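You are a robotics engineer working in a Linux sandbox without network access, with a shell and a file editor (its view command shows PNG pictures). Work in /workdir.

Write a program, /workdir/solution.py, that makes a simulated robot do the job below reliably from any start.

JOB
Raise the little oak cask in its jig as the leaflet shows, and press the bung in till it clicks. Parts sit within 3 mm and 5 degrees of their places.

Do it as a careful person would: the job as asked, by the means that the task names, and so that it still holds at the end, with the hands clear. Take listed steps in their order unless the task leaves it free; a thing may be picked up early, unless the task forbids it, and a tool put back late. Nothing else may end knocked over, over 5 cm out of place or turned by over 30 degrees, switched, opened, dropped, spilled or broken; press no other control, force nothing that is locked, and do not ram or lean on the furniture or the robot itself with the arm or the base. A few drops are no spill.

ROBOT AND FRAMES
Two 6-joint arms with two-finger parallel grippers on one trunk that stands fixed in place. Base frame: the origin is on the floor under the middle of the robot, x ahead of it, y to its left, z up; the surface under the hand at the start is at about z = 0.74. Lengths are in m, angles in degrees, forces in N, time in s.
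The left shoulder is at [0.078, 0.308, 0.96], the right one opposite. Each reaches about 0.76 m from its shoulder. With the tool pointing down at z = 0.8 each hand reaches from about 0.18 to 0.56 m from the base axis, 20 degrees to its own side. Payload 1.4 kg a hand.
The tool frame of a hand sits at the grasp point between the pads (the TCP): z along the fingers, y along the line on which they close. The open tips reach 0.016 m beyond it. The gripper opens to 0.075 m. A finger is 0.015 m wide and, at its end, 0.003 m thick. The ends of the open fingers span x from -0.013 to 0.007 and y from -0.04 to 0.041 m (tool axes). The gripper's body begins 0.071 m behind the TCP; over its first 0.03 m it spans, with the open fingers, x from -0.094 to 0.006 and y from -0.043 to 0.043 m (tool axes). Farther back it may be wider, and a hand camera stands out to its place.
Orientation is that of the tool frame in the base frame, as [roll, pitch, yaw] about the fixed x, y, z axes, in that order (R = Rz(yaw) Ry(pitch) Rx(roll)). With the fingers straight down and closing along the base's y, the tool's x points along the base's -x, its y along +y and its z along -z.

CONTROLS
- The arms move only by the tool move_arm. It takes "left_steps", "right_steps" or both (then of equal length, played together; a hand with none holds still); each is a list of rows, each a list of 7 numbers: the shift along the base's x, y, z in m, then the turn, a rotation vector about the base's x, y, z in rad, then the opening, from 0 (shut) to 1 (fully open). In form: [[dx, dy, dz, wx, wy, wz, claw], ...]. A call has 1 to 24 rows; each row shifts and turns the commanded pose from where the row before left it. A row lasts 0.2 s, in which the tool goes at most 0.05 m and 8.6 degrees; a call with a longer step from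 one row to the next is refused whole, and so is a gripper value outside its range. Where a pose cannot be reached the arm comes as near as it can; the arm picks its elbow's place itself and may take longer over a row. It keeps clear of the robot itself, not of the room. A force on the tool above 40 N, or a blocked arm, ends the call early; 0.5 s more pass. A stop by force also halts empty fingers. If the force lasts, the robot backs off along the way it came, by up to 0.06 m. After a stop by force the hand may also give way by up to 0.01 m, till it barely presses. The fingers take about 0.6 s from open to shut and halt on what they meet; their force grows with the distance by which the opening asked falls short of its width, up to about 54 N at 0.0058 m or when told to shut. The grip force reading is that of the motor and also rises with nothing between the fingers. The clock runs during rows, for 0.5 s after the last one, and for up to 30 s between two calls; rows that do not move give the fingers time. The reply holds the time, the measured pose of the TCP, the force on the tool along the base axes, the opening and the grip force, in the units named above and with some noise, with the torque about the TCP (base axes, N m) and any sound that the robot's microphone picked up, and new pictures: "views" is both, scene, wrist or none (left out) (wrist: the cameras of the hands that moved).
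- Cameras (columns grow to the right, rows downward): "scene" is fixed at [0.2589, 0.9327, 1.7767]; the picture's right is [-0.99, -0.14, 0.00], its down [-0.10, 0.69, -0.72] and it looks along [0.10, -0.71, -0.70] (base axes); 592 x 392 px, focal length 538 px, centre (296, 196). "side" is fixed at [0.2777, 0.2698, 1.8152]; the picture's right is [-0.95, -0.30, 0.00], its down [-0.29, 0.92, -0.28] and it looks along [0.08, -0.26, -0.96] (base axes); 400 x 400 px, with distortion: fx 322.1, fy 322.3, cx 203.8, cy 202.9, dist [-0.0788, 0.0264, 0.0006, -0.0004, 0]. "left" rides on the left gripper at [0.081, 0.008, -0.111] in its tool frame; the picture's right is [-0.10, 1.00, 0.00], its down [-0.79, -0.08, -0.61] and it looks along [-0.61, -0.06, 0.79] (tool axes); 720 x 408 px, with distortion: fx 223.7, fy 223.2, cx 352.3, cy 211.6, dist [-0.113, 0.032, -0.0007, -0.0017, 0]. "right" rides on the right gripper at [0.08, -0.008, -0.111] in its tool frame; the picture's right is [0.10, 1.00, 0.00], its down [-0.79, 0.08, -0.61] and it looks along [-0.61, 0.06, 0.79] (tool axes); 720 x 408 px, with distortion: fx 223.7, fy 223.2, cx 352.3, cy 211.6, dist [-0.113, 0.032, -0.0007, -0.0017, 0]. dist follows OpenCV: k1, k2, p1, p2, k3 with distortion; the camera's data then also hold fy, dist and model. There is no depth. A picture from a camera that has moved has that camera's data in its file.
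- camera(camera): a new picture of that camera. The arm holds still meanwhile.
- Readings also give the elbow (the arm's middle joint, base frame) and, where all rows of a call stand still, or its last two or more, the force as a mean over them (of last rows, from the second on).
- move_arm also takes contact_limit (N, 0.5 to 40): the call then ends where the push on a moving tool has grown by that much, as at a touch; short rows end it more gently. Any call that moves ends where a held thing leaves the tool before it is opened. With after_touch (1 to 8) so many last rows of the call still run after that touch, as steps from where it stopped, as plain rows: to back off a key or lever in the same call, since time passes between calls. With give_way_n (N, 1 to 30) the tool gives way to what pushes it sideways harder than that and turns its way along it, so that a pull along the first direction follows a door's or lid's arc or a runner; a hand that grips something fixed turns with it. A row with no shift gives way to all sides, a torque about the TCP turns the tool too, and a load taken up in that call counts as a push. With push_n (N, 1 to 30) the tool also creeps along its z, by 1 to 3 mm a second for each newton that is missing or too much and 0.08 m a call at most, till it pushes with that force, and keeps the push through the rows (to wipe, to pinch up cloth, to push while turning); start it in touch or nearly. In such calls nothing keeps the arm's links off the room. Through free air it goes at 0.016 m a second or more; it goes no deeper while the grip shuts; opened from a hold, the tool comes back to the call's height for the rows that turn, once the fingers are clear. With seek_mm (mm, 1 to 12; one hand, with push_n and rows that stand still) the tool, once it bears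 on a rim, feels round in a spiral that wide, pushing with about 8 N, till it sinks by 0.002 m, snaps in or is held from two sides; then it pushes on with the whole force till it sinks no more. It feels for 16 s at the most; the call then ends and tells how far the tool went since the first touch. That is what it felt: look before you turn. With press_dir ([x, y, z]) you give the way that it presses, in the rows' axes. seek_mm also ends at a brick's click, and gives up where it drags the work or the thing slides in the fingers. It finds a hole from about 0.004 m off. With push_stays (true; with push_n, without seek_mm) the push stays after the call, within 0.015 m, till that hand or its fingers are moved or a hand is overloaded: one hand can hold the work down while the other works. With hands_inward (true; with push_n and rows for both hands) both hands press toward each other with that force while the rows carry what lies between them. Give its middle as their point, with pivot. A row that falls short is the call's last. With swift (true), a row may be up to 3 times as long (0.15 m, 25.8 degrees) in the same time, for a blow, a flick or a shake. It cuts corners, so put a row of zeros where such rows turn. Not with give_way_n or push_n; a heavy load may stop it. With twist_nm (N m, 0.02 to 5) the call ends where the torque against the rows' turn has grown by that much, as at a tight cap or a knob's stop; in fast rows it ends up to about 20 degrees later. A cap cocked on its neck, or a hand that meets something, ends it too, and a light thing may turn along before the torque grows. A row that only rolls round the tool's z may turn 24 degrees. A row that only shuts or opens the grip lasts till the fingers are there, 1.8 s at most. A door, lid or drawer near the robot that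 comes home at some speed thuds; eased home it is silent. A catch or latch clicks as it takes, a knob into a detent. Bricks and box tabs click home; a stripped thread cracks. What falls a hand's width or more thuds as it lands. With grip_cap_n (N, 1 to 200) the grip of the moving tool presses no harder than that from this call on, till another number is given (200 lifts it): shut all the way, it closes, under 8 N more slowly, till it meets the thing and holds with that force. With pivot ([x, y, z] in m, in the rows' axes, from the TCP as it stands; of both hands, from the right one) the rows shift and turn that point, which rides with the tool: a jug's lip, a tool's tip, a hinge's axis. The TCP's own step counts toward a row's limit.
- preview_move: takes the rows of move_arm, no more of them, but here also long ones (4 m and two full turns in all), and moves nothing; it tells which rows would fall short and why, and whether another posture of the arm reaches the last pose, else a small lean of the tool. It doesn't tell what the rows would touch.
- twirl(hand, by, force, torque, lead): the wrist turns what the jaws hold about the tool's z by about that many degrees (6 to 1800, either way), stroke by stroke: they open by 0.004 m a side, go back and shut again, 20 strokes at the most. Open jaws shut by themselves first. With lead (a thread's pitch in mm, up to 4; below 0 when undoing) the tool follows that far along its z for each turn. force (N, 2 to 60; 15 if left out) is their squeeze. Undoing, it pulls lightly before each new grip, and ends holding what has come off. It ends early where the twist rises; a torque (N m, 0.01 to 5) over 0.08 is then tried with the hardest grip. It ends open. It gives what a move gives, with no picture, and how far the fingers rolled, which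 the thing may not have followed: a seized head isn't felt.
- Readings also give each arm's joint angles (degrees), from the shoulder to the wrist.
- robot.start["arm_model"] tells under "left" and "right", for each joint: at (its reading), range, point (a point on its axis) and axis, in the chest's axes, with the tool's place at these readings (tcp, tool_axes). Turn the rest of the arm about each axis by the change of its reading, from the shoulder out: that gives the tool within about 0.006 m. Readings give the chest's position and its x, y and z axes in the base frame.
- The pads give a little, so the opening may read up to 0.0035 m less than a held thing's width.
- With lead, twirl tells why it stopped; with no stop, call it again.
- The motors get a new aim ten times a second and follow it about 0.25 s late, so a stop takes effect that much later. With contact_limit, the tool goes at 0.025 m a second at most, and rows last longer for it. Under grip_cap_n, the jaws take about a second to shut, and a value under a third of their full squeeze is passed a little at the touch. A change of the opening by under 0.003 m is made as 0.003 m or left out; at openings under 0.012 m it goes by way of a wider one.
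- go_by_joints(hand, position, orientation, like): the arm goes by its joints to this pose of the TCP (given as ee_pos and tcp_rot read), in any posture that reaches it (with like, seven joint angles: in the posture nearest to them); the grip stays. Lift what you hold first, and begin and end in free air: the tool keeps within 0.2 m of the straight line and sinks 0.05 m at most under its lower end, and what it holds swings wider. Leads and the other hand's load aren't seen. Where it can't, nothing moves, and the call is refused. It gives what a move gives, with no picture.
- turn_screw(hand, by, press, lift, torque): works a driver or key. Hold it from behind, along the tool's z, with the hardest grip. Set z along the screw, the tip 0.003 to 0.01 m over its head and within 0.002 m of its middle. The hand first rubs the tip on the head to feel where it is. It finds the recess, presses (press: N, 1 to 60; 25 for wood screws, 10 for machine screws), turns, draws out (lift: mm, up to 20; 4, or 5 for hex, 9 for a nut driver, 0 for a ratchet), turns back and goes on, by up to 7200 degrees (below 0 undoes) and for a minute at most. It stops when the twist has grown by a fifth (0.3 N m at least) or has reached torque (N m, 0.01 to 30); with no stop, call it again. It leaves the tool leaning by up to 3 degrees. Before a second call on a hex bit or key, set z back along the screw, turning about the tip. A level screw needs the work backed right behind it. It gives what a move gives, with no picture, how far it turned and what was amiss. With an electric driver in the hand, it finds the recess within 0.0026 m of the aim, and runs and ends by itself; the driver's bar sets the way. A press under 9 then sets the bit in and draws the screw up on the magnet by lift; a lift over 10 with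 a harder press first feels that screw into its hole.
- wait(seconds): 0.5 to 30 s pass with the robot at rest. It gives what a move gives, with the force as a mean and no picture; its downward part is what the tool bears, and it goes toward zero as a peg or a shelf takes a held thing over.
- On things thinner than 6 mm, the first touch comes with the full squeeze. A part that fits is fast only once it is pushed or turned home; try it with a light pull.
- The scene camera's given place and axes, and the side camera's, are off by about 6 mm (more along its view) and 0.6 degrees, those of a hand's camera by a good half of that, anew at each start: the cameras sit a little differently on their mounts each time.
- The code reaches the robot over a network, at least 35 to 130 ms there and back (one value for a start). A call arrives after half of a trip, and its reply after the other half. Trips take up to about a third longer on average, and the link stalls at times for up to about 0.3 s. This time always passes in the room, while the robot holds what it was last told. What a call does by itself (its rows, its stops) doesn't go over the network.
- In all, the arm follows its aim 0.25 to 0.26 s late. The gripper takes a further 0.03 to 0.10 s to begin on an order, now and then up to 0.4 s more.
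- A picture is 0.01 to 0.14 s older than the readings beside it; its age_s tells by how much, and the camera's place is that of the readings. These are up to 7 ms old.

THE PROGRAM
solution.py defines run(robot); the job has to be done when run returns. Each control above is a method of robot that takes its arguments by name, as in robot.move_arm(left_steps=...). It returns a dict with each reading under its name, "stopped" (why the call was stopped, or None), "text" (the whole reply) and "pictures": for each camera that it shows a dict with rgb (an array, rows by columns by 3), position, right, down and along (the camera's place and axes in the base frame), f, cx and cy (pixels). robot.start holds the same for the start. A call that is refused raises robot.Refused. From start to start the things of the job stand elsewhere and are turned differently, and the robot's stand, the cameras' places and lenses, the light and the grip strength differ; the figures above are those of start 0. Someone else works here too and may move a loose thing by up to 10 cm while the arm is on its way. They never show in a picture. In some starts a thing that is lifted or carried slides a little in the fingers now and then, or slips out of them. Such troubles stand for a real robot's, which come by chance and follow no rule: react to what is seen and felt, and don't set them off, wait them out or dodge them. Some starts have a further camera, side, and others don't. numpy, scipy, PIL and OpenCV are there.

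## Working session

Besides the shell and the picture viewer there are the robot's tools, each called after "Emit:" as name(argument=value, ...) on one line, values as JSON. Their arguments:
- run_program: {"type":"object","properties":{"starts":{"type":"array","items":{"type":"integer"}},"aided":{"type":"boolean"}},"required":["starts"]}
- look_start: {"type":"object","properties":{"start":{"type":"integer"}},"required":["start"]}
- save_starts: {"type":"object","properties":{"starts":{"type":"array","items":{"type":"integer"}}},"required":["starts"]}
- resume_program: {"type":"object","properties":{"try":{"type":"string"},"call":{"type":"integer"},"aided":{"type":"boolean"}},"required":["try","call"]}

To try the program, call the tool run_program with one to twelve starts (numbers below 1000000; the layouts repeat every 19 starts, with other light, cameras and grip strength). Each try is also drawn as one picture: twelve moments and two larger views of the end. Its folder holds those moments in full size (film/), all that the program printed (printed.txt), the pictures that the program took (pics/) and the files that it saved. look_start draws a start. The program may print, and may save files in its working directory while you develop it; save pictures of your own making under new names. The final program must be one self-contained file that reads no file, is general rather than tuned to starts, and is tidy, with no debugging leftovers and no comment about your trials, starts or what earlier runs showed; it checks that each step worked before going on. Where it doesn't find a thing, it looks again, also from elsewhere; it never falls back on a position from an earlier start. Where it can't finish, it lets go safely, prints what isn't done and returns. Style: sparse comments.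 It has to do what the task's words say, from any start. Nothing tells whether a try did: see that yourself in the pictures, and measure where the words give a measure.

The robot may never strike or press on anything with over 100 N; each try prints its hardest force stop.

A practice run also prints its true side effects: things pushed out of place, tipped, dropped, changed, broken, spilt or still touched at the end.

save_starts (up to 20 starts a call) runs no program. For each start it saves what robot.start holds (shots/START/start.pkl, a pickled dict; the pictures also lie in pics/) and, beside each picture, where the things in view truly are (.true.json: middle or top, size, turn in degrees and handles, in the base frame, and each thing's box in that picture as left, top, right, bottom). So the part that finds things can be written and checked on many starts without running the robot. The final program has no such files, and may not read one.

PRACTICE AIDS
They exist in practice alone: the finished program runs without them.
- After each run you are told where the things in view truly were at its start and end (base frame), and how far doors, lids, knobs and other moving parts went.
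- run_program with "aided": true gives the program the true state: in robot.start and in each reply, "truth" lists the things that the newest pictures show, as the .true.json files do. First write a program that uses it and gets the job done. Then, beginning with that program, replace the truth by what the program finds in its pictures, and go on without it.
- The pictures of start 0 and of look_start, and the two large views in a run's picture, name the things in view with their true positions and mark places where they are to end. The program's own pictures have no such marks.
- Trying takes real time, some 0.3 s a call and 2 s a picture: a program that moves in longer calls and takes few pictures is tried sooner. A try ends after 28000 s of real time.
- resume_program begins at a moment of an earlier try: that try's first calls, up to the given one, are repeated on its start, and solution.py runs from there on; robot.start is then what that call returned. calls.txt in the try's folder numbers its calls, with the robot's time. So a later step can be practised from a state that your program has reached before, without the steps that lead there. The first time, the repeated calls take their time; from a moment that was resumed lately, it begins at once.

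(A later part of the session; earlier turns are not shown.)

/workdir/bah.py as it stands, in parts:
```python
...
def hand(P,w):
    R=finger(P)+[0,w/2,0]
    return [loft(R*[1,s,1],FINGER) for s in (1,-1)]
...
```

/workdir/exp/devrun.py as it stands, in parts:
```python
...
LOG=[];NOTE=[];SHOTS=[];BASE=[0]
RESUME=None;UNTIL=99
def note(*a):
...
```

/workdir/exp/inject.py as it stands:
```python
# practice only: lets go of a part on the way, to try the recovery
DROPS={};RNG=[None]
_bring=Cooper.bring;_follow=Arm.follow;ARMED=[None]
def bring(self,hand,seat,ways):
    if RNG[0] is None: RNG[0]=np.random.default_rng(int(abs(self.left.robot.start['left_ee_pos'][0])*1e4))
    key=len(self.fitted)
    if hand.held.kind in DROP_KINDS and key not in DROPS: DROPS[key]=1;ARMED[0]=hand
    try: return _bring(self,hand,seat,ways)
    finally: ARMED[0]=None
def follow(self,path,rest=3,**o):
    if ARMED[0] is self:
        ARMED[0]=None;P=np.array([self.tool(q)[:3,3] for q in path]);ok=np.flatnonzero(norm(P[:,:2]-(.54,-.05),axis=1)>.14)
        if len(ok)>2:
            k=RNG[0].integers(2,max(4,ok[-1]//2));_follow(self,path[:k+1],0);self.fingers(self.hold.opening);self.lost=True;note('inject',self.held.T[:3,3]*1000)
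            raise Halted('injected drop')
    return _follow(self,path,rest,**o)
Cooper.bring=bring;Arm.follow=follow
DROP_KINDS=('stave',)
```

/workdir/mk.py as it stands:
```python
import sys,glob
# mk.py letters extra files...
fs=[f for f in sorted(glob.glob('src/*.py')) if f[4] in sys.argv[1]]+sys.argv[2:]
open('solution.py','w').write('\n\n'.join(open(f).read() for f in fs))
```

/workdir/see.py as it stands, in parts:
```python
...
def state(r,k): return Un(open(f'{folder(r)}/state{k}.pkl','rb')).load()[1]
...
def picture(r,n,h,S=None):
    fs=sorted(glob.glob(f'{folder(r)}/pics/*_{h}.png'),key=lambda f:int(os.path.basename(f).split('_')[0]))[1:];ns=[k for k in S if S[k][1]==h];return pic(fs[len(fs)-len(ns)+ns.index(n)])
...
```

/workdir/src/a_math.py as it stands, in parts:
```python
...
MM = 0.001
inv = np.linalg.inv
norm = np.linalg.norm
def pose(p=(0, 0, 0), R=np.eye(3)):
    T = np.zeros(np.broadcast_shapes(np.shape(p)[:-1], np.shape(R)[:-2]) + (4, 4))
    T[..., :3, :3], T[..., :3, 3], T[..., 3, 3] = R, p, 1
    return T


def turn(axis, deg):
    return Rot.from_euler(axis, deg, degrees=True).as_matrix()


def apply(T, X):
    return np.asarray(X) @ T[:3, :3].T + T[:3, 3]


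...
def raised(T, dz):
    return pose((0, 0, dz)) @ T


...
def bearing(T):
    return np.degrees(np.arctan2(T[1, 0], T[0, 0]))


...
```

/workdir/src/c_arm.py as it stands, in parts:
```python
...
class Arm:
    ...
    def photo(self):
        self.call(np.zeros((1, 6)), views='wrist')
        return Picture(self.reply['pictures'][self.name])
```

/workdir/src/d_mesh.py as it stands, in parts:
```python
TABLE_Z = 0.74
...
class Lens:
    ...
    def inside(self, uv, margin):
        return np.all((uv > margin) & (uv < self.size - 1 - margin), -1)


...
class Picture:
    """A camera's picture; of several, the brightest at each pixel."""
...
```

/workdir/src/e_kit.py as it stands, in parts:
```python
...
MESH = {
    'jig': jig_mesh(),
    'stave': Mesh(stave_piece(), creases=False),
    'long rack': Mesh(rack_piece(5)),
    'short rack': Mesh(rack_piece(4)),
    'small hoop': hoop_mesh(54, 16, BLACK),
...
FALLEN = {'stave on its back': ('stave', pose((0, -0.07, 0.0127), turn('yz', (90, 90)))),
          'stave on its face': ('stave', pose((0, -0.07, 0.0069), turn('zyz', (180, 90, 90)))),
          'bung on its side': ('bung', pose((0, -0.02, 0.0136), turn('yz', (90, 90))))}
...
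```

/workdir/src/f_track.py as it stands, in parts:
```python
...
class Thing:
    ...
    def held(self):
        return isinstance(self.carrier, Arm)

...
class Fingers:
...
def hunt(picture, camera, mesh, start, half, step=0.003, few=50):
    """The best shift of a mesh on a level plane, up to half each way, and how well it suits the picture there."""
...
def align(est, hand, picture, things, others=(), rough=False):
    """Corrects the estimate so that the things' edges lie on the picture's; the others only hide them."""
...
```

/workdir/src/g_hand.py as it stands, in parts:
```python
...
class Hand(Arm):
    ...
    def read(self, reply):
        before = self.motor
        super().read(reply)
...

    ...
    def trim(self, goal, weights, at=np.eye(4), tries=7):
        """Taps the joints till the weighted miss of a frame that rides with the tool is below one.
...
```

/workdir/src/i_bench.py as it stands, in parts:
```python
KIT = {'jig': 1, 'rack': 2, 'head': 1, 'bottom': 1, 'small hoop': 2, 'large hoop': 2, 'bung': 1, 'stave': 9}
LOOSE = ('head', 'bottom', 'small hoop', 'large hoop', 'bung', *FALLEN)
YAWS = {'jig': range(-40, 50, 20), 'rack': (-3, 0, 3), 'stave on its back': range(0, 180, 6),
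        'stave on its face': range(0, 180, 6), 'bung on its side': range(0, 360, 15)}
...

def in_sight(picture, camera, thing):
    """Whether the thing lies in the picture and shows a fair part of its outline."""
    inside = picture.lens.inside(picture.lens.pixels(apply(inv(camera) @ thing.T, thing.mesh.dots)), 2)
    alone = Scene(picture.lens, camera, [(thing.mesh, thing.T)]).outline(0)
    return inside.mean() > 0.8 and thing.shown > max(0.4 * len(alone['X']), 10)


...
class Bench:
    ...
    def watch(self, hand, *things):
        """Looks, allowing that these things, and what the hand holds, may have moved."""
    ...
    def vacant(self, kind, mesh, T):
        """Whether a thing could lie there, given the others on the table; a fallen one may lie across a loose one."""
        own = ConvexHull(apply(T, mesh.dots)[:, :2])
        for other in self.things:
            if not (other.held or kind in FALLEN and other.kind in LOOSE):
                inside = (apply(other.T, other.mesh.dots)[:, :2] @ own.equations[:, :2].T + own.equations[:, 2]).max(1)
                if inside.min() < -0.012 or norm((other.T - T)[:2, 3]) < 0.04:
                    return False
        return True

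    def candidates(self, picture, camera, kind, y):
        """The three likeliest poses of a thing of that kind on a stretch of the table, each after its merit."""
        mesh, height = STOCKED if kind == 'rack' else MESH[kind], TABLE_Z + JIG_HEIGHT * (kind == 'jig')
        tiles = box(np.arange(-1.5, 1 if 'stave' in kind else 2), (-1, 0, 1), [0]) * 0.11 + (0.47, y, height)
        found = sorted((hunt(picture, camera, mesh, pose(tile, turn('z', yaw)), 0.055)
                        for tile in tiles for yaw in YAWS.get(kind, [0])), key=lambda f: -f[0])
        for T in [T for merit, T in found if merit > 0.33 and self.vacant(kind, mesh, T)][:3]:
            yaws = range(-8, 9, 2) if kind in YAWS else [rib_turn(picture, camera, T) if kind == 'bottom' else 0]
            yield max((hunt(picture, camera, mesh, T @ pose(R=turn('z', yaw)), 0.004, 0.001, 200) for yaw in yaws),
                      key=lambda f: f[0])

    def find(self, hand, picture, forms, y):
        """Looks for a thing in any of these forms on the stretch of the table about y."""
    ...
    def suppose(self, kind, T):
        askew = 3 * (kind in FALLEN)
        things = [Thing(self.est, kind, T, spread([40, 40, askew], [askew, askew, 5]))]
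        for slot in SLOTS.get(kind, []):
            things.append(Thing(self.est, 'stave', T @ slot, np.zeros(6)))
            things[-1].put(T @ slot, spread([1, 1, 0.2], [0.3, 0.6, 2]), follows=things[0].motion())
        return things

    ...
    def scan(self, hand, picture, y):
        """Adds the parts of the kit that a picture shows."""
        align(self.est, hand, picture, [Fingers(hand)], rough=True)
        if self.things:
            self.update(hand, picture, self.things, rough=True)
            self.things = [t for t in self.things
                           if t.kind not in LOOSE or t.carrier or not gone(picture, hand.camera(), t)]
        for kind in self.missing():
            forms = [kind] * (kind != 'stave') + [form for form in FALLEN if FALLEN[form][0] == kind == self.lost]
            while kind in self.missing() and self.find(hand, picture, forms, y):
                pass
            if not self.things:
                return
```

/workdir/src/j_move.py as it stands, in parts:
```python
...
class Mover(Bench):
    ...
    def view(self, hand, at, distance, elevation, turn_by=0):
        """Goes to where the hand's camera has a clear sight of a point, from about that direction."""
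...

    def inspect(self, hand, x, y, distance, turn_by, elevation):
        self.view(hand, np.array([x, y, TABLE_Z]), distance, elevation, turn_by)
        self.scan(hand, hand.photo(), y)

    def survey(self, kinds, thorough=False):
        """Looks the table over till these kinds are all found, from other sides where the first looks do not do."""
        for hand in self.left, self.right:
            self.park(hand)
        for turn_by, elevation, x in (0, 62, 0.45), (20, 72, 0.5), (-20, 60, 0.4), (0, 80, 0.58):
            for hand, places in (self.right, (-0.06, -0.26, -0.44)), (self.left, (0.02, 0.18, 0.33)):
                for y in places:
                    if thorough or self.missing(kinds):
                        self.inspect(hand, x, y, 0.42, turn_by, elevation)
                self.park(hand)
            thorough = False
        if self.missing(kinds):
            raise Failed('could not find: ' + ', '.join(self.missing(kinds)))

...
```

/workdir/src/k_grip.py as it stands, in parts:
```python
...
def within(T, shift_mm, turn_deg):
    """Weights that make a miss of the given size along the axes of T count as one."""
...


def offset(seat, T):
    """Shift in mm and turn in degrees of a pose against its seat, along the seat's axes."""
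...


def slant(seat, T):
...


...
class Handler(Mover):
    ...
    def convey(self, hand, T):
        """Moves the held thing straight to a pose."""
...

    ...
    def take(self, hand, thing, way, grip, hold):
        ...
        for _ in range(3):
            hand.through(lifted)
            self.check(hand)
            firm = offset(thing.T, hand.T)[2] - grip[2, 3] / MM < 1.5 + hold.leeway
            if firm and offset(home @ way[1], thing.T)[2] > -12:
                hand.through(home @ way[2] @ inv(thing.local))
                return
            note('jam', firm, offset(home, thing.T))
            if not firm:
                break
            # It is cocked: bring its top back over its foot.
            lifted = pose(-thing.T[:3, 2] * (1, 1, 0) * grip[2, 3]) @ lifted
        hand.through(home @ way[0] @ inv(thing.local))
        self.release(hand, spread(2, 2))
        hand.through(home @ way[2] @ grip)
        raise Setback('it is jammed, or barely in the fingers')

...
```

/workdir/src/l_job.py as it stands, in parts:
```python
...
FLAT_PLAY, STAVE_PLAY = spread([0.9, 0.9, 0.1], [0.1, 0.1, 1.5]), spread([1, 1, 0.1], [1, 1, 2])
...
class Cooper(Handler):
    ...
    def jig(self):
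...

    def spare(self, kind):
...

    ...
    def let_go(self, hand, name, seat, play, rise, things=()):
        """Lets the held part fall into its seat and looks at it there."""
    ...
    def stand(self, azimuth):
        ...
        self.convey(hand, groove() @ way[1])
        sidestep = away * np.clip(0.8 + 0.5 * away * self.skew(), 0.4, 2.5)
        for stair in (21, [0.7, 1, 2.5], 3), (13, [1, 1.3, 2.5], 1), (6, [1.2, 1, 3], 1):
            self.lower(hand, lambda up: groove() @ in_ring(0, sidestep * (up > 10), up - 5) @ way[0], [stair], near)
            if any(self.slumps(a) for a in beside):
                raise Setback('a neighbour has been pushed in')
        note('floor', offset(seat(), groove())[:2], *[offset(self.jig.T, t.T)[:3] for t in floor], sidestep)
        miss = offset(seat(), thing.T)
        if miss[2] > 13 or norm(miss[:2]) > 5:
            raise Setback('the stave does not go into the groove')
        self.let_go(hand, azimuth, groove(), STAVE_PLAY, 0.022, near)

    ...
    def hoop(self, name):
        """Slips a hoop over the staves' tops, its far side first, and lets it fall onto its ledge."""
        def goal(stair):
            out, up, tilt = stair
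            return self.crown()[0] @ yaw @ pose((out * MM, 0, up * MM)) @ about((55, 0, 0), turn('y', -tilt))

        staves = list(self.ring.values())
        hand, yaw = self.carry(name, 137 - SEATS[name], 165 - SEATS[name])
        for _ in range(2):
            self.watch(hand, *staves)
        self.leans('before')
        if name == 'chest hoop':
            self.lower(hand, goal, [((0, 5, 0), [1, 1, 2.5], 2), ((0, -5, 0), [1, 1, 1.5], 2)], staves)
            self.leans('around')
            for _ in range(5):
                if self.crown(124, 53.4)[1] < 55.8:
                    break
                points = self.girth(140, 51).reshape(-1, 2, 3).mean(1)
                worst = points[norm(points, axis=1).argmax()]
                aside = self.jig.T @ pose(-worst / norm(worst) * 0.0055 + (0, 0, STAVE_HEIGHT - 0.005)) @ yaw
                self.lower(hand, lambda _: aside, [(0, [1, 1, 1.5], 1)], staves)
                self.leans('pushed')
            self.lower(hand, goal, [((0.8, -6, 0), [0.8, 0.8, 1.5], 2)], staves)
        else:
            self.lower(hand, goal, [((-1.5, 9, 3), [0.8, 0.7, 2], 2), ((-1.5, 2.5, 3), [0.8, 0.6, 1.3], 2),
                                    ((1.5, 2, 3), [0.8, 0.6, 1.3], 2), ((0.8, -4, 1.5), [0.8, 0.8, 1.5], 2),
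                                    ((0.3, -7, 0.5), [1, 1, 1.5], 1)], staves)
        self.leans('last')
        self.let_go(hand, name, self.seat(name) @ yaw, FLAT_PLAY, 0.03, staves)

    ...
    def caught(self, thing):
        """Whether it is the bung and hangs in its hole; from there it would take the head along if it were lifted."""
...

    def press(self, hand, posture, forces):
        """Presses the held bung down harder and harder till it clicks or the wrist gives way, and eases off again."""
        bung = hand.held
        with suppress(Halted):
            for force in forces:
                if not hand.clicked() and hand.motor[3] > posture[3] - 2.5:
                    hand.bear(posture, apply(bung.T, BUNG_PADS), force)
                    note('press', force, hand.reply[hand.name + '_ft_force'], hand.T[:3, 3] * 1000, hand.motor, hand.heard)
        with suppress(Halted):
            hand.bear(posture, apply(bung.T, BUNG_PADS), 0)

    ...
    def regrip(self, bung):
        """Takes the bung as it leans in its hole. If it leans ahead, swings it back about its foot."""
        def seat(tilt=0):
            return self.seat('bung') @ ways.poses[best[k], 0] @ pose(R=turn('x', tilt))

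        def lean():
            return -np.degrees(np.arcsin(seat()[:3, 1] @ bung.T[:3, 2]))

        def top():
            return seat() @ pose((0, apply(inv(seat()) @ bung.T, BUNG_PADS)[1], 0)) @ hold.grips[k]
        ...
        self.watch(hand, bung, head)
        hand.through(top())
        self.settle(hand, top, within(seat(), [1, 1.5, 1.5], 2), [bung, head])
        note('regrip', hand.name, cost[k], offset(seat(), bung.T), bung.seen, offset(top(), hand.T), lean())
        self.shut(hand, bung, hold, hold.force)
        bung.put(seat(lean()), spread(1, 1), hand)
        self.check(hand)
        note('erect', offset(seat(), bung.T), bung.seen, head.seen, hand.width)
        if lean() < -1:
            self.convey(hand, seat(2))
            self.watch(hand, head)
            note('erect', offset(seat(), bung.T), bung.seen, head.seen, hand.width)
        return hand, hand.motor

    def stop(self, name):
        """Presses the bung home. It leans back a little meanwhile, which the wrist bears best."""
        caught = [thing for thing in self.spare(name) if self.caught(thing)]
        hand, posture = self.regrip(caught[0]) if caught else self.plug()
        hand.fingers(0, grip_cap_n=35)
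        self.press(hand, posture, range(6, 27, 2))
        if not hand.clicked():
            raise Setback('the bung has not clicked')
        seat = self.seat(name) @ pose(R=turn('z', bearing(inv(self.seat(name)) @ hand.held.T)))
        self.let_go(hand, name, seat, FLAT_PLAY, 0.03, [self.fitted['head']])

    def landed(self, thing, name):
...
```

```bash
cd /workdir; export OMP_NUM_THREADS=1; python3 - <<'E'
def sub(p,*pairs):
    s=open(p).read()
    for a,b in pairs:
        assert s.count(a)==1,(p,a);s=s.replace(a,b)
    open(p,'w').write(s)
sub('src/i_bench.py',
("""LOOSE = ('head', 'bottom', 'small hoop', 'large hoop', 'bung', *FALLEN)
""","""FLAT = ('head', 'bottom', 'small hoop', 'large hoop')
LOOSE = (*FLAT, 'bung', *FALLEN)
"""),
("""def in_sight(picture""","""def aslant(T):
    return T[2, 2] < 0.999


def in_sight(picture"""),
("""                if inside.min() < -0.012 or norm(""","""                if inside.min() < -0.012 and not aslant(T) or norm("""),
("""    def candidates(self""","""    def lies(self, kind):
        \"\"\"How a thing may lie, but for its place. A flat one that has got lost may lean on something.\"\"\"
        poses = [pose(R=turn('z', yaw)) for yaw in YAWS.get(kind, [0])]
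        for tilt, side in product((9, 19, 29), range(0, 360, 45)) if kind == self.lost and kind in FLAT else []:
            T = pose(R=turn('zyz', (-side, tilt, side)))
            poses.append(raised(T, -apply(T, MESH[kind].V)[:, 2].min()))
        return poses

    def candidates(self"""),
("""        found = sorted((hunt(picture, camera, mesh, pose(tile, turn('z', yaw)), 0.055)
                        for tile in tiles for yaw in YAWS.get(kind, [0])), key=lambda f: -f[0])
""","""        found = sorted((hunt(picture, camera, mesh, pose(tile) @ T, 0.055)
                        for tile, T in product(tiles, self.lies(kind))), key=lambda f: -f[0])
"""),
("        askew = 3 * (kind in FALLEN)\n","        askew = 3 * (kind in FALLEN) + 5 * aslant(T)\n"),
("        align(self.est, hand, picture, [Fingers(hand)], rough=True)\n",""),
)
sub('src/j_move.py',
("""    def inspect(self""","""    def sight(self, hand, places):
        \"\"\"Learns how the camera sits against the dark fingers, which several backdrops together show in full.\"\"\"
        shots = [hand.robot.start['pictures'][hand.name]]
        for y in places:
            self.view(hand, np.array([0.45, y, TABLE_Z]), 0.42, 62)
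            hand.photo()
            shots.append(hand.reply['pictures'][hand.name])
        align(self.est, hand, Picture(*shots), [Fingers(hand)], rough=True)

    def inspect(self"""),
("""                for y in places:
                    if thorough""","""                if thorough:
                    self.sight(hand, places[::-1])
                for y in places:
                    if thorough"""))
sub('src/k_grip.py',
("""            if not firm:
                break
""","""            if not firm:
                hand.fumbles += hold.reserve > 0
                break
"""))
sub('src/l_job.py',
("""        if miss[2] > 13 or norm(miss[:2]) > 5:
""","""        if miss[2] > (8.5 if slant(self.jig.T, floor[1].T) > 3 else 11.5) or norm(miss[:2]) > 5:
"""),
("""        if lean() < -1:
            self.convey(hand, seat(2))
            self.watch(hand, head)
            note('erect', offset(seat(), bung.T), bung.seen, head.seen, hand.width)
""","""        for _ in range(2):
            if not -1.5 < lean() < 3.5:
                self.convey(hand, seat(1))
                self.watch(hand, head)
                note('erect', offset(seat(), bung.T), bung.seen, head.seen, hand.width)
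"""),
("If it leans ahead, swings it back about its foot.","If it leans too far, swings it up about its foot."),
("grip_cap_n=35)","grip_cap_n=46)"),
("""        seat = self.seat(name) @ pose(R=turn('z', bearing(inv(self.seat(name)) @ hand.held.T)))
        self.let_go(hand, name, seat, FLAT_PLAY, 0.03, [self.fitted['head']])
""","""        with suppress(Halted):
            self.centre(hand, head)
        seat = self.seat(name) @ pose(R=turn('z', bearing(inv(self.seat(name)) @ hand.held.T)))
        self.let_go(hand, name, seat, FLAT_PLAY, 0.03, [head])
"""),
("""        caught = [thing for thing in self.spare(name) if self.caught(thing)]
""","""        head, caught = self.fitted['head'], [thing for thing in self.spare(name) if self.caught(thing)]
"""),
("""    def stop(self, name):""","""    def centre(self, hand, head):
        \"\"\"Draws the head back to the jig's axis by its bung, if the pressing has shifted it.\"\"\"
        for _ in range(4):
            self.watch(hand, head)
            miss = (self.seat('head') - head.T)[:3, 3] * (1, 1, 0)
            note('centre', miss * 1000, head.seen, hand.held.seen, hand.width)
            if norm(miss) < 1.5 * MM or head.seen < 0.5:
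                return
            hand.trim(pose(miss) @ hand.T, within(np.eye(4), [0.7, 0.7, 1.5], 2), tries=3)

    def stop(self, name):"""))
p='exp/inject.py';s=open(p).read()
s=s.replace(">.14)",">.1)").replace("max(4,ok[-1]//2))","max(4,ok[-1]+1))").replace("DROP_KINDS=('stave',)","DROP_KINDS=FLAT")
open(p,'w').write(s)
E
cat > t55.py <<'E'
from see import *
import time
np.set_printoptions(precision=1,suppress=True,linewidth=220)
note=print
import dev,zv,calib
class Cam:
    def __init__(s,h,est,T,tool,w): s.est,s.C,s.mate,s.TT,s.width=est,T,h.mate,tool,w
    def camera(s): return s.C
    def tool(s): return s.TT
    def motion(s): return np.zeros((6,len(s.est.x)))
    camera_motion=motion
r=sys.argv[1];S,L,N=shots(r)
for n in eval(sys.argv[2]):
    job=state(r,99);s=S[n];p=Picture(picture(r,n,s[1],S));t0=time.time();job.lost=sys.argv[3]
    print(n,job.find(Cam(getattr(job,s[1]),job.est,s[2],s[3],s[4]),p,[job.lost],.04),job.things[-1].kind,job.things[-1].seen,job.things[-1].T[:3,3]*1000,slant(np.eye(4),job.things[-1].T),'%.1fs'%(time.time()-t0))
E
cat dev.py; python3 t55.py 038_start2 36,38,40,43,53,56 'small hoop'
```

```text
import glob,pickle,time,json,sys,os
def _load(*names):
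    for f in sorted(glob.glob('/workdir/src/*.py')):
        if os.path.basename(f)[0] in names: exec(compile(open(f).read(),f,'exec'),globals())
_load(*os.environ.get('PARTS','abcdefghijklmnopqrs'))
np.set_printoptions(precision=3,suppress=True,linewidth=200)
def load(i): return pickle.load(open(f'/workdir/shots/{i}/start.pkl','rb'))
def truth(i): return json.load(open(f'/workdir/shots/{i}/pics/000_scene.true.json'))['things']
def pic(path):
    p=json.load(open(path.replace('.png','.json'))); p['rgb']=cv2.imread(path)[...,::-1].copy(); return p
def chest(s): return pose(s['chest position'],Rot.from_matrix(np.array(s['chest axes']).T).as_matrix())
def note(*a): print(*a)
candidates ['0.95 hoop 376 102 0', '0.60 hoop 379 108 0', '0.54 hoop 380 103 0']
36 True small hoop 0.9989420436216803 [376.7 103.  755.8] 16.818963253841627 4.0s
candidates ['0.93 hoop 376 102 0', '0.57 hoop 379 104 0', '0.86 hoop 377 100 0']
38 True small hoop 0.9987020940750162 [376.6 104.  754.5] 17.19677716896905 3.4s
candidates ['0.92 hoop 376 102 0', '0.65 hoop 381 106 0', '0.49 hoop 373 98 0']
40 True small hoop 0.9482656024618457 [377.1 102.8 755.5] 17.067933606768115 3.6s
candidates ['0.96 hoop 376 102 0', '0.91 hoop 376 100 0', '0.54 hoop 370 96 1']
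43 True small hoop 0.9835578345166717 [377.  103.5 754.9] 17.545197829314876 4.1s
candidates ['0.91 hoop 377 102 0', '0.56 hoop 369 110 3', '0.60 hoop 378 103 1']
53 True small hoop 0.9910854851317883 [376.4 101.9 757.6] 19.942046292668135 3.5s
candidates ['0.96 hoop 377 102 0', '0.92 hoop 377 100 0', '0.53 hoop 378 115 0']
56 True small hoop 0.9925925925925926 [376.5 104.9 754.1] 17.726129188904828 3.5s
```

```bash
cd /workdir; python3 mk.py abcdefghijklmnopq exp/devrun.py exp/inject.py; sed -i "s/UNTIL=99/UNTIL=4/" solution.py; python3 -c "import ast;ast.parse(open('solution.py').read())"
```

```text
(no output)
```

Emit:
run_program(starts=[1,2,3,4,6,8,10,11,100,103], aided=true)

```text
start 1: the program ran to its end; ended at 435 s after 231 calls; force stops 0; side effects: none; picture: runs/039_start1/film.png
truly, at the start (base frame, m): small hoop middle [0.401, 0.142, 0.748], turned -89.0 degrees; large hoop middle [0.409, -0.262, 0.747], turned -91.0 degrees; large hoop middle [0.391, 0.283, 0.747], turned -88.0 degrees; small hoop middle [0.412, -0.411, 0.748], turned -88.0 degrees; cask bottom middle [0.419, 0.017, 0.757], turned -98.0 degrees; oak stave middle [0.508, 0.092, 0.818], turned -90.0 degrees; oak stave middle [0.508, 0.148, 0.818], turned -90.0 degrees; oak stave middle [0.508, 0.204, 0.818], turned -90.0 degrees; oak stave middle [0.508, 0.26, 0.818], turned -90.0 degrees; oak stave middle [0.508, 0.316, 0.818], turned -90.0 degrees; oak stave middle [0.508, -0.192, 0.818], turned -90.0 degrees; oak stave middle [0.508, -0.248, 0.818], turned -90.0 degrees; oak stave middle [0.508, -0.304, 0.818], turned -90.0 degrees; oak stave middle [0.508, -0.36, 0.818], turned -90.0 degrees; cask head middle [0.377, -0.11, 0.754], turned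 -78.0 degrees; bung middle [0.509, -0.461, 0.754], turned -101.0 degrees
truly, at the end (base frame, m): small hoop middle [0.541, -0.05, 0.764], turned -80.0 degrees; large hoop middle [0.409, -0.262, 0.747], turned -91.0 degrees; large hoop middle [0.541, -0.049, 0.799], turned -166.0 degrees; small hoop middle [0.412, -0.411, 0.748], turned -88.0 degrees; cask bottom middle [0.541, -0.05, 0.769], turned -90.0 degrees; oak stave middle [0.508, 0.092, 0.818], turned -90.0 degrees; oak stave middle [0.508, 0.148, 0.818], turned -90.0 degrees; oak stave middle [0.508, 0.204, 0.818], turned -90.0 degrees; oak stave middle [0.508, 0.26, 0.818], turned -90.0 degrees; oak stave middle [0.508, 0.316, 0.818], turned -90.0 degrees; oak stave middle [0.508, -0.192, 0.818], turned -90.0 degrees; oak stave middle [0.508, -0.248, 0.818], turned -90.0 degrees; oak stave middle [0.508, -0.304, 0.818], turned -90.0 degrees; oak stave middle [0.508, -0.36, 0.818], turned -90.0 degrees; cask head middle [0.378, -0.11, 0.754], turned -78.0 degrees; bung middle [0.509, -0.461, 0.754], turned -101.0 degrees
Setback with the foot hoop: injected drop.
Setback with the bottom: injected drop.
Setback with the waist hoop: injected drop.
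Setback with the waist hoop: stopped in row 5 (right hand): the held thing left the tool; the commanded pose is now the measured one.

start 2: the program ran to its end; ended at 1561 s after 904 calls; force stops 0; side effects: none; picture: runs/039_start2/film.png
truly, at the start (base frame, m): small hoop middle [0.39, 0.142, 0.748], turned -85.0 degrees; large hoop middle [0.413, -0.252, 0.747], turned -96.0 degrees; large hoop middle [0.384, 0.313, 0.747], turned -79.0 degrees; small hoop middle [0.378, -0.415, 0.748], turned -97.0 degrees; cask bottom middle [0.378, 0.025, 0.757], turned -89.0 degrees; oak stave middle [0.508, 0.092, 0.818], turned -90.0 degrees; oak stave middle [0.508, 0.148, 0.818], turned -90.0 degrees; oak stave middle [0.508, 0.204, 0.818], turned -90.0 degrees; oak stave middle [0.508, 0.26, 0.818], turned -90.0 degrees; oak stave middle [0.508, 0.316, 0.818], turned -90.0 degrees; oak stave middle [0.508, -0.192, 0.818], turned -90.0 degrees; oak stave middle [0.508, -0.248, 0.818], turned -90.0 degrees; oak stave middle [0.508, -0.304, 0.818], turned -90.0 degrees; oak stave middle [0.508, -0.36, 0.818], turned -90.0 degrees; cask head middle [0.399, -0.112, 0.754], turned -85.0 degrees; bung middle [0.487, -0.412, 0.754], turned -103.0 degrees
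truly, at the end (base frame, m): small hoop middle [0.472, -0.023, 0.764], turned -134.0 degrees; large hoop middle [0.413, -0.252, 0.747], turned -96.0 degrees; large hoop middle [0.384, 0.313, 0.747], turned -79.0 degrees; small hoop middle [0.541, -0.049, 0.773], turned 85.0 degrees; cask bottom middle [0.388, 0.006, 0.759], turned -92.0 degrees; oak stave middle [0.508, 0.092, 0.818], turned -90.0 degrees; oak stave middle [0.508, 0.148, 0.818], turned -90.0 degrees; oak stave middle [0.508, 0.204, 0.818], turned -90.0 degrees; oak stave middle [0.508, 0.26, 0.818], turned -90.0 degrees; oak stave middle [0.508, 0.316, 0.818], turned -90.0 degrees; oak stave middle [0.508, -0.192, 0.818], turned -90.0 degrees; oak stave middle [0.508, -0.248, 0.818], turned -90.0 degrees; oak stave middle [0.508, -0.304, 0.818], turned -90.0 degrees; oak stave middle [0.508, -0.36, 0.818], turned -90.0 degrees; cask head middle [0.399, -0.112, 0.754], turned -85.0 degrees; bung middle [0.487, -0.412, 0.754], turned -103.0 degrees
Setback with the foot hoop: stopped in row 8 (right hand): the held thing left the tool; the commanded pose is now the measured one.
Setback with the foot hoop: injected drop.
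Setback with the foot hoop: it does not sit as it should.
Setback with the foot hoop: stopped in row 7 (right hand): the held thing left the tool; the commanded pose is now the measured one.
Setback with the foot hoop: it does not sit as it should.
Setback with the foot hoop: it does not sit as it should.
Setback with the foot hoop: it does not sit as it should.
Setback with the foot hoop: something is in the way.
Setback with the foot hoop: something is in the way.
Setback with the foot hoop: it does not sit as it should.
Setback with the foot hoop: it does not sit as it should.
Setback with the foot hoop: it does not sit as it should.
Setback with the foot hoop: it does not sit as it should.
Setback with the foot hoop: it does not sit as it should.
1 Failed('too many setbacks')

start 3: the program ran to its end; ended at 424 s after 221 calls; force stops 0; side effects: none; picture: runs/039_start3/film.png
truly, at the start (base frame, m): small hoop middle [0.41, 0.145, 0.748], turned -92.0 degrees; large hoop middle [0.382, -0.25, 0.747], turned -89.0 degrees; large hoop middle [0.421, 0.335, 0.747], turned -93.0 degrees; small hoop middle [0.382, -0.393, 0.748], turned -103.0 degrees; cask bottom middle [0.402, 0.03, 0.757], turned -89.0 degrees; oak stave middle [0.508, 0.092, 0.818], turned -90.0 degrees; oak stave middle [0.508, 0.148, 0.818], turned -90.0 degrees; oak stave middle [0.508, 0.204, 0.818], turned -90.0 degrees; oak stave middle [0.508, 0.26, 0.818], turned -90.0 degrees; oak stave middle [0.508, 0.316, 0.818], turned -90.0 degrees; oak stave middle [0.508, -0.192, 0.818], turned -90.0 degrees; oak stave middle [0.508, -0.248, 0.818], turned -90.0 degrees; oak stave middle [0.508, -0.304, 0.818], turned -90.0 degrees; oak stave middle [0.508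, -0.36, 0.818], turned -90.0 degrees; cask head middle [0.401, -0.101, 0.754], turned -94.0 degrees; bung middle [0.591, -0.471, 0.754], turned -57.0 degrees
truly, at the end (base frame, m): small hoop middle [0.54, -0.05, 0.764], turned -108.0 degrees; large hoop middle [0.382, -0.25, 0.747], turned -89.0 degrees; large hoop middle [0.542, -0.051, 0.799], turned -150.0 degrees; small hoop middle [0.382, -0.393, 0.748], turned -103.0 degrees; cask bottom middle [0.542, -0.05, 0.769], turned 88.0 degrees; oak stave middle [0.508, 0.092, 0.818], turned -90.0 degrees; oak stave middle [0.508, 0.148, 0.818], turned -90.0 degrees; oak stave middle [0.508, 0.204, 0.818], turned -90.0 degrees; oak stave middle [0.508, 0.26, 0.818], turned -90.0 degrees; oak stave middle [0.508, 0.316, 0.818], turned -90.0 degrees; oak stave middle [0.508, -0.192, 0.818], turned -90.0 degrees; oak stave middle [0.508, -0.248, 0.818], turned -90.0 degrees; oak stave middle [0.508, -0.304, 0.818], turned -90.0 degrees; oak stave middle [0.508, -0.36, 0.818], turned -90.0 degrees; cask head middle [0.401, -0.106, 0.754], turned -93.0 degrees; bung middle [0.591, -0.471, 0.754], turned -57.0 degrees
Setback with the foot hoop: injected drop.
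Setback with the bottom: injected drop.
Setback with the waist hoop: injected drop.

start 4: the program ran to its end; ended at 394 s after 204 calls; force stops 0; side effects: none; picture: runs/039_start4/film.png
truly, at the start (base frame, m): small hoop middle [0.392, 0.148, 0.748], turned -85.0 degrees; large hoop middle [0.413, -0.262, 0.747], turned -89.0 degrees; large hoop middle [0.402, 0.294, 0.747], turned -80.0 degrees; small hoop middle [0.423, -0.421, 0.748], turned -93.0 degrees; cask bottom middle [0.399, 0.022, 0.757], turned -91.0 degrees; oak stave middle [0.508, 0.092, 0.818], turned -90.0 degrees; oak stave middle [0.508, 0.148, 0.818], turned -90.0 degrees; oak stave middle [0.508, 0.204, 0.818], turned -90.0 degrees; oak stave middle [0.508, 0.26, 0.818], turned -90.0 degrees; oak stave middle [0.508, 0.316, 0.818], turned -90.0 degrees; oak stave middle [0.508, -0.192, 0.818], turned -90.0 degrees; oak stave middle [0.508, -0.248, 0.818], turned -90.0 degrees; oak stave middle [0.508, -0.304, 0.818], turned -90.0 degrees; oak stave middle [0.508, -0.36, 0.818], turned -90.0 degrees; cask head middle [0.376, -0.107, 0.754], turned -85.0 degrees; bung middle [0.631, -0.431, 0.754], turned -104.0 degrees
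truly, at the end (base frame, m): small hoop middle [0.54, -0.05, 0.764], turned -124.0 degrees; large hoop middle [0.413, -0.262, 0.747], turned -89.0 degrees; large hoop middle [0.541, -0.049, 0.799], turned -152.0 degrees; small hoop middle [0.423, -0.421, 0.748], turned -93.0 degrees; cask bottom middle [0.541, -0.05, 0.769], turned -90.0 degrees; oak stave middle [0.508, 0.092, 0.818], turned -90.0 degrees; oak stave middle [0.508, 0.148, 0.818], turned -90.0 degrees; oak stave middle [0.508, 0.204, 0.818], turned -90.0 degrees; oak stave middle [0.508, 0.26, 0.818], turned -90.0 degrees; oak stave middle [0.508, 0.316, 0.818], turned -90.0 degrees; oak stave middle [0.508, -0.192, 0.818], turned -90.0 degrees; oak stave middle [0.508, -0.248, 0.818], turned -90.0 degrees; oak stave middle [0.508, -0.304, 0.818], turned -90.0 degrees; oak stave middle [0.508, -0.36, 0.818], turned -90.0 degrees; cask head middle [0.376, -0.107, 0.754], turned -85.0 degrees; bung middle [0.631, -0.431, 0.754], turned -104.0 degrees
Setback with the foot hoop: injected drop.
Setback with the bottom: injected drop.
Setback with the waist hoop: injected drop.

start 6: the program ran to its end; ended at 420 s after 234 calls; force stops 0; side effects: none; picture: runs/039_start6/film.png
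truly, at the start (base frame, m): small hoop middle [0.418, 0.153, 0.748], turned -95.0 degrees; large hoop middle [0.416, -0.256, 0.747], turned -92.0 degrees; large hoop middle [0.418, 0.288, 0.747], turned -90.0 degrees; small hoop middle [0.396, -0.433, 0.748], turned -111.0 degrees; cask bottom middle [0.399, 0.025, 0.757], turned -95.0 degrees; oak stave middle [0.508, 0.092, 0.818], turned -90.0 degrees; oak stave middle [0.508, 0.148, 0.818], turned -90.0 degrees; oak stave middle [0.508, 0.204, 0.818], turned -90.0 degrees; oak stave middle [0.508, 0.26, 0.818], turned -90.0 degrees; oak stave middle [0.508, 0.316, 0.818], turned -90.0 degrees; oak stave middle [0.508, -0.192, 0.818], turned -90.0 degrees; oak stave middle [0.508, -0.248, 0.818], turned -90.0 degrees; oak stave middle [0.508, -0.304, 0.818], turned -90.0 degrees; oak stave middle [0.508, -0.36, 0.818], turned -90.0 degrees; cask head middle [0.38, -0.107, 0.754], turned -85.0 degrees; bung middle [0.507, -0.443, 0.754], turned -112.0 degrees
truly, at the end (base frame, m): small hoop middle [0.541, -0.05, 0.764], turned -80.0 degrees; large hoop middle [0.416, -0.256, 0.747], turned -92.0 degrees; large hoop middle [0.541, -0.049, 0.799], turned -147.0 degrees; small hoop middle [0.396, -0.433, 0.748], turned -111.0 degrees; cask bottom middle [0.541, -0.05, 0.769], turned -88.0 degrees; oak stave middle [0.508, 0.092, 0.818], turned -90.0 degrees; oak stave middle [0.508, 0.148, 0.818], turned -90.0 degrees; oak stave middle [0.508, 0.204, 0.818], turned -90.0 degrees; oak stave middle [0.508, 0.26, 0.818], turned -90.0 degrees; oak stave middle [0.508, 0.316, 0.818], turned -90.0 degrees; oak stave middle [0.508, -0.192, 0.818], turned -90.0 degrees; oak stave middle [0.508, -0.248, 0.818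], turned -90.0 degrees; oak stave middle [0.508, -0.304, 0.818], turned -90.0 degrees; oak stave middle [0.508, -0.36, 0.818], turned -90.0 degrees; cask head middle [0.38, -0.107, 0.754], turned -85.0 degrees; bung middle [0.507, -0.443, 0.754], turned -112.0 degrees
Setback with the foot hoop: injected drop.
Setback with the bottom: injected drop.
Setback with the bottom: the fingers do not get to their place.
Setback with the waist hoop: injected drop.

start 8: the program ran to its end; ended at 421 s after 226 calls; force stops 0; side effects: none; picture: runs/039_start8/film.png
truly, at the start (base frame, m): small hoop middle [0.398, 0.167, 0.748], turned -97.0 degrees; large hoop middle [0.394, -0.239, 0.747], turned -94.0 degrees; large hoop middle [0.395, 0.339, 0.747], turned -96.0 degrees; small hoop middle [0.404, -0.379, 0.748], turned -89.0 degrees; cask bottom middle [0.436, 0.021, 0.757], turned -85.0 degrees; oak stave middle [0.508, 0.092, 0.818], turned -90.0 degrees; oak stave middle [0.508, 0.148, 0.818], turned -90.0 degrees; oak stave middle [0.508, 0.204, 0.818], turned -90.0 degrees; oak stave middle [0.508, 0.26, 0.818], turned -90.0 degrees; oak stave middle [0.508, 0.316, 0.818], turned -90.0 degrees; oak stave middle [0.508, -0.192, 0.818], turned -90.0 degrees; oak stave middle [0.508, -0.248, 0.818], turned -90.0 degrees; oak stave middle [0.508, -0.304, 0.818], turned -90.0 degrees; oak stave middle [0.508, -0.36, 0.818], turned -90.0 degrees; cask head middle [0.396, -0.101, 0.754], turned -82.0 degrees; bung middle [0.521, -0.479, 0.754], turned -76.0 degrees
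truly, at the end (base frame, m): small hoop middle [0.541, -0.05, 0.764], turned -97.0 degrees; large hoop middle [0.394, -0.239, 0.747], turned -94.0 degrees; large hoop middle [0.541, -0.049, 0.799], turned -168.0 degrees; small hoop middle [0.404, -0.379, 0.748], turned -89.0 degrees; cask bottom middle [0.542, -0.05, 0.769], turned -90.0 degrees; oak stave middle [0.508, 0.092, 0.818], turned -90.0 degrees; oak stave middle [0.508, 0.148, 0.818], turned -90.0 degrees; oak stave middle [0.508, 0.204, 0.818], turned -90.0 degrees; oak stave middle [0.508, 0.26, 0.818], turned -90.0 degrees; oak stave middle [0.508, 0.316, 0.818], turned -90.0 degrees; oak stave middle [0.508, -0.192, 0.818], turned -90.0 degrees; oak stave middle [0.508, -0.248, 0.818], turned -90.0 degrees; oak stave middle [0.508, -0.304, 0.818], turned -90.0 degrees; oak stave middle [0.508, -0.36, 0.818], turned -90.0 degrees; cask head middle [0.396, -0.101, 0.754], turned -82.0 degrees; bung middle [0.521, -0.479, 0.754], turned -76.0 degrees
Setback with the foot hoop: injected drop.
Setback with the bottom: injected drop.
Setback with the waist hoop: injected drop.

start 10: the program ran to its end; ended at 388 s after 127 calls; force stops 0; side effects: none; picture: runs/039_start10/film.png
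truly, at the start (base frame, m): small hoop middle [0.386, 0.148, 0.748], turned -88.0 degrees; large hoop middle [0.378, -0.252, 0.747], turned -90.0 degrees; large hoop middle [0.406, 0.324, 0.747], turned -78.0 degrees; small hoop middle [0.402, -0.388, 0.748], turned -89.0 degrees; cask bottom middle [0.418, 0.031, 0.757], turned -90.0 degrees; oak stave middle [0.508, 0.092, 0.818], turned -90.0 degrees; oak stave middle [0.508, 0.148, 0.818], turned -90.0 degrees; oak stave middle [0.508, 0.204, 0.818], turned -90.0 degrees; oak stave middle [0.508, 0.26, 0.818], turned -90.0 degrees; oak stave middle [0.508, 0.316, 0.818], turned -90.0 degrees; oak stave middle [0.508, -0.192, 0.818], turned -90.0 degrees; oak stave middle [0.508, -0.248, 0.818], turned -90.0 degrees; oak stave middle [0.508, -0.304, 0.818], turned -90.0 degrees; oak stave middle [0.508, -0.36, 0.818], turned -90.0 degrees; cask head middle [0.377, -0.104, 0.754], turned -84.0 degrees; bung middle [0.521, -0.416, 0.754], turned -96.0 degrees
truly, at the end (base frame, m): small hoop middle [0.42, 0.059, 0.765], turned -83.0 degrees; large hoop middle [0.378, -0.252, 0.747], turned -90.0 degrees; large hoop middle [0.406, 0.324, 0.747], turned -78.0 degrees; small hoop middle [0.402, -0.388, 0.748], turned -89.0 degrees; cask bottom middle [0.418, 0.031, 0.757], turned -90.0 degrees; oak stave middle [0.508, 0.092, 0.818], turned -90.0 degrees; oak stave middle [0.508, 0.148, 0.818], turned -90.0 degrees; oak stave middle [0.508, 0.204, 0.818], turned -90.0 degrees; oak stave middle [0.508, 0.26, 0.818], turned -90.0 degrees; oak stave middle [0.508, 0.316, 0.818], turned -90.0 degrees; oak stave middle [0.508, -0.192, 0.818], turned -90.0 degrees; oak stave middle [0.508, -0.248, 0.818], turned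 -90.0 degrees; oak stave middle [0.508, -0.304, 0.818], turned -90.0 degrees; oak stave middle [0.508, -0.36, 0.818], turned -90.0 degrees; cask head middle [0.377, -0.104, 0.754], turned -84.0 degrees; bung middle [0.521, -0.416, 0.754], turned -96.0 degrees
Setback with the foot hoop: injected drop.
1 Failed('could not find: small hoop')

start 11: the program ran to its end; ended at 453 s after 221 calls; force stops 0; side effects: none; picture: runs/039_start11/film.png
truly, at the start (base frame, m): small hoop middle [0.369, 0.142, 0.748], turned -88.0 degrees; large hoop middle [0.41, -0.251, 0.747], turned -97.0 degrees; large hoop middle [0.397, 0.298, 0.747], turned -88.0 degrees; small hoop middle [0.409, -0.425, 0.748], turned -109.0 degrees; cask bottom middle [0.429, 0.014, 0.757], turned -99.0 degrees; oak stave middle [0.508, 0.092, 0.818], turned -90.0 degrees; oak stave middle [0.508, 0.148, 0.818], turned -90.0 degrees; oak stave middle [0.508, 0.204, 0.818], turned -90.0 degrees; oak stave middle [0.508, 0.26, 0.818], turned -90.0 degrees; oak stave middle [0.508, 0.316, 0.818], turned -90.0 degrees; oak stave middle [0.508, -0.192, 0.818], turned -90.0 degrees; oak stave middle [0.508, -0.248, 0.818], turned -90.0 degrees; oak stave middle [0.508, -0.304, 0.818], turned -90.0 degrees; oak stave middle [0.508, -0.36, 0.818], turned -90.0 degrees; cask head middle [0.391, -0.11, 0.754], turned -93.0 degrees; bung middle [0.563, -0.369, 0.754], turned -70.0 degrees
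truly, at the end (base frame, m): small hoop middle [0.541, -0.049, 0.764], turned -43.0 degrees; large hoop middle [0.41, -0.251, 0.747], turned -97.0 degrees; large hoop middle [0.542, -0.05, 0.799], turned -155.0 degrees; small hoop middle [0.409, -0.425, 0.748], turned -109.0 degrees; cask bottom middle [0.541, -0.05, 0.769], turned -89.0 degrees; oak stave middle [0.508, 0.092, 0.818], turned -90.0 degrees; oak stave middle [0.508, 0.148, 0.818], turned -90.0 degrees; oak stave middle [0.508, 0.204, 0.818], turned -90.0 degrees; oak stave middle [0.508, 0.26, 0.818], turned -90.0 degrees; oak stave middle [0.508, 0.316, 0.818], turned -90.0 degrees; oak stave middle [0.508, -0.192, 0.818], turned -90.0 degrees; oak stave middle [0.508, -0.248, 0.818], turned -90.0 degrees; oak stave middle [0.508, -0.304, 0.818], turned -90.0 degrees; oak stave middle [0.508, -0.36, 0.818], turned -90.0 degrees; cask head middle [0.391, -0.11, 0.754], turned -93.0 degrees; bung middle [0.563, -0.369, 0.754], turned -70.0 degrees
Setback with the foot hoop: injected drop.
Setback with the bottom: injected drop.
Setback with the waist hoop: it has been moved.
Setback with the waist hoop: injected drop.

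start 100: the program ran to its end; ended at 554 s after 287 calls; force stops 0; side effects: none; picture: runs/039_start100/film.png
truly, at the start (base frame, m): small hoop middle [0.415, 0.14, 0.748], turned -97.0 degrees; large hoop middle [0.408, -0.242, 0.747], turned -90.0 degrees; large hoop middle [0.381, 0.295, 0.747], turned -98.0 degrees; small hoop middle [0.376, -0.389, 0.748], turned -92.0 degrees; cask bottom middle [0.393, 0.021, 0.757], turned -87.0 degrees; oak stave middle [0.508, 0.092, 0.818], turned -90.0 degrees; oak stave middle [0.508, 0.148, 0.818], turned -90.0 degrees; oak stave middle [0.508, 0.204, 0.818], turned -90.0 degrees; oak stave middle [0.508, 0.26, 0.818], turned -90.0 degrees; oak stave middle [0.508, 0.316, 0.818], turned -90.0 degrees; oak stave middle [0.508, -0.192, 0.818], turned -90.0 degrees; oak stave middle [0.508, -0.248, 0.818], turned -90.0 degrees; oak stave middle [0.508, -0.304, 0.818], turned -90.0 degrees; oak stave middle [0.508, -0.36, 0.818], turned -90.0 degrees; cask head middle [0.369, -0.108, 0.754], turned -90.0 degrees; bung middle [0.481, -0.413, 0.754], turned -107.0 degrees
truly, at the end (base frame, m): small hoop middle [0.466, -0.13, 0.777], turned 118.0 degrees; large hoop middle [0.408, -0.242, 0.747], turned -90.0 degrees; large hoop middle [0.542, -0.05, 0.799], turned 177.0 degrees; small hoop middle [0.542, -0.051, 0.764], turned -14.0 degrees; cask bottom middle [0.541, -0.05, 0.769], turned -91.0 degrees; oak stave middle [0.508, 0.092, 0.818], turned -90.0 degrees; oak stave middle [0.508, 0.148, 0.818], turned -90.0 degrees; oak stave middle [0.508, 0.204, 0.818], turned -90.0 degrees; oak stave middle [0.508, 0.26, 0.818], turned -90.0 degrees; oak stave middle [0.508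, 0.316, 0.818], turned -90.0 degrees; oak stave middle [0.508, -0.192, 0.818], turned -90.0 degrees; oak stave middle [0.508, -0.248, 0.818], turned -90.0 degrees; oak stave middle [0.508, -0.304, 0.818], turned -90.0 degrees; oak stave middle [0.508, -0.36, 0.818], turned -90.0 degrees; cask head middle [0.365, -0.109, 0.754], turned -92.0 degrees; bung middle [0.481, -0.413, 0.754], turned -107.0 degrees
Setback with the foot hoop: injected drop.
Setback with the bottom: injected drop.
Setback with the waist hoop: injected drop.

start 103: the program ran to its end; ended at 470 s after 244 calls; force stops 0; side effects: none; picture: runs/039_start103/film.png
truly, at the start (base frame, m): small hoop middle [0.398, 0.167, 0.748], turned -97.0 degrees; large hoop middle [0.394, -0.239, 0.747], turned -94.0 degrees; large hoop middle [0.395, 0.339, 0.747], turned -96.0 degrees; small hoop middle [0.404, -0.379, 0.748], turned -89.0 degrees; cask bottom middle [0.436, 0.021, 0.757], turned -85.0 degrees; oak stave middle [0.508, 0.092, 0.818], turned -90.0 degrees; oak stave middle [0.508, 0.148, 0.818], turned -90.0 degrees; oak stave middle [0.508, 0.204, 0.818], turned -90.0 degrees; oak stave middle [0.508, 0.26, 0.818], turned -90.0 degrees; oak stave middle [0.508, 0.316, 0.818], turned -90.0 degrees; oak stave middle [0.508, -0.192, 0.818], turned -90.0 degrees; oak stave middle [0.508, -0.248, 0.818], turned -90.0 degrees; oak stave middle [0.508, -0.304, 0.818], turned -90.0 degrees; oak stave middle [0.508, -0.36, 0.818], turned -90.0 degrees; cask head middle [0.396, -0.101, 0.754], turned -82.0 degrees; bung middle [0.521, -0.479, 0.754], turned -76.0 degrees
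truly, at the end (base frame, m): small hoop middle [0.541, -0.05, 0.764], turned -109.0 degrees; large hoop middle [0.394, -0.239, 0.747], turned -94.0 degrees; large hoop middle [0.541, -0.05, 0.799], turned -162.0 degrees; small hoop middle [0.404, -0.379, 0.748], turned -89.0 degrees; cask bottom middle [0.541, -0.051, 0.769], turned -90.0 degrees; oak stave middle [0.508, 0.092, 0.818], turned -90.0 degrees; oak stave middle [0.508, 0.148, 0.818], turned -90.0 degrees; oak stave middle [0.508, 0.204, 0.818], turned -90.0 degrees; oak stave middle [0.508, 0.26, 0.818], turned -90.0 degrees; oak stave middle [0.508, 0.316, 0.818], turned -90.0 degrees; oak stave middle [0.508, -0.192, 0.818], turned -90.0 degrees; oak stave middle [0.508, -0.248, 0.818], turned -90.0 degrees; oak stave middle [0.508, -0.304, 0.818], turned -90.0 degrees; oak stave middle [0.508, -0.36, 0.818], turned -90.0 degrees; cask head middle [0.396, -0.101, 0.754], turned -82.0 degrees; bung middle [0.521, -0.479, 0.754], turned -76.0 degrees
Setback with the foot hoop: injected drop.
Setback with the bottom: injected drop.
Setback with the waist hoop: it has been moved.
Setback with the waist hoop: injected drop.
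```

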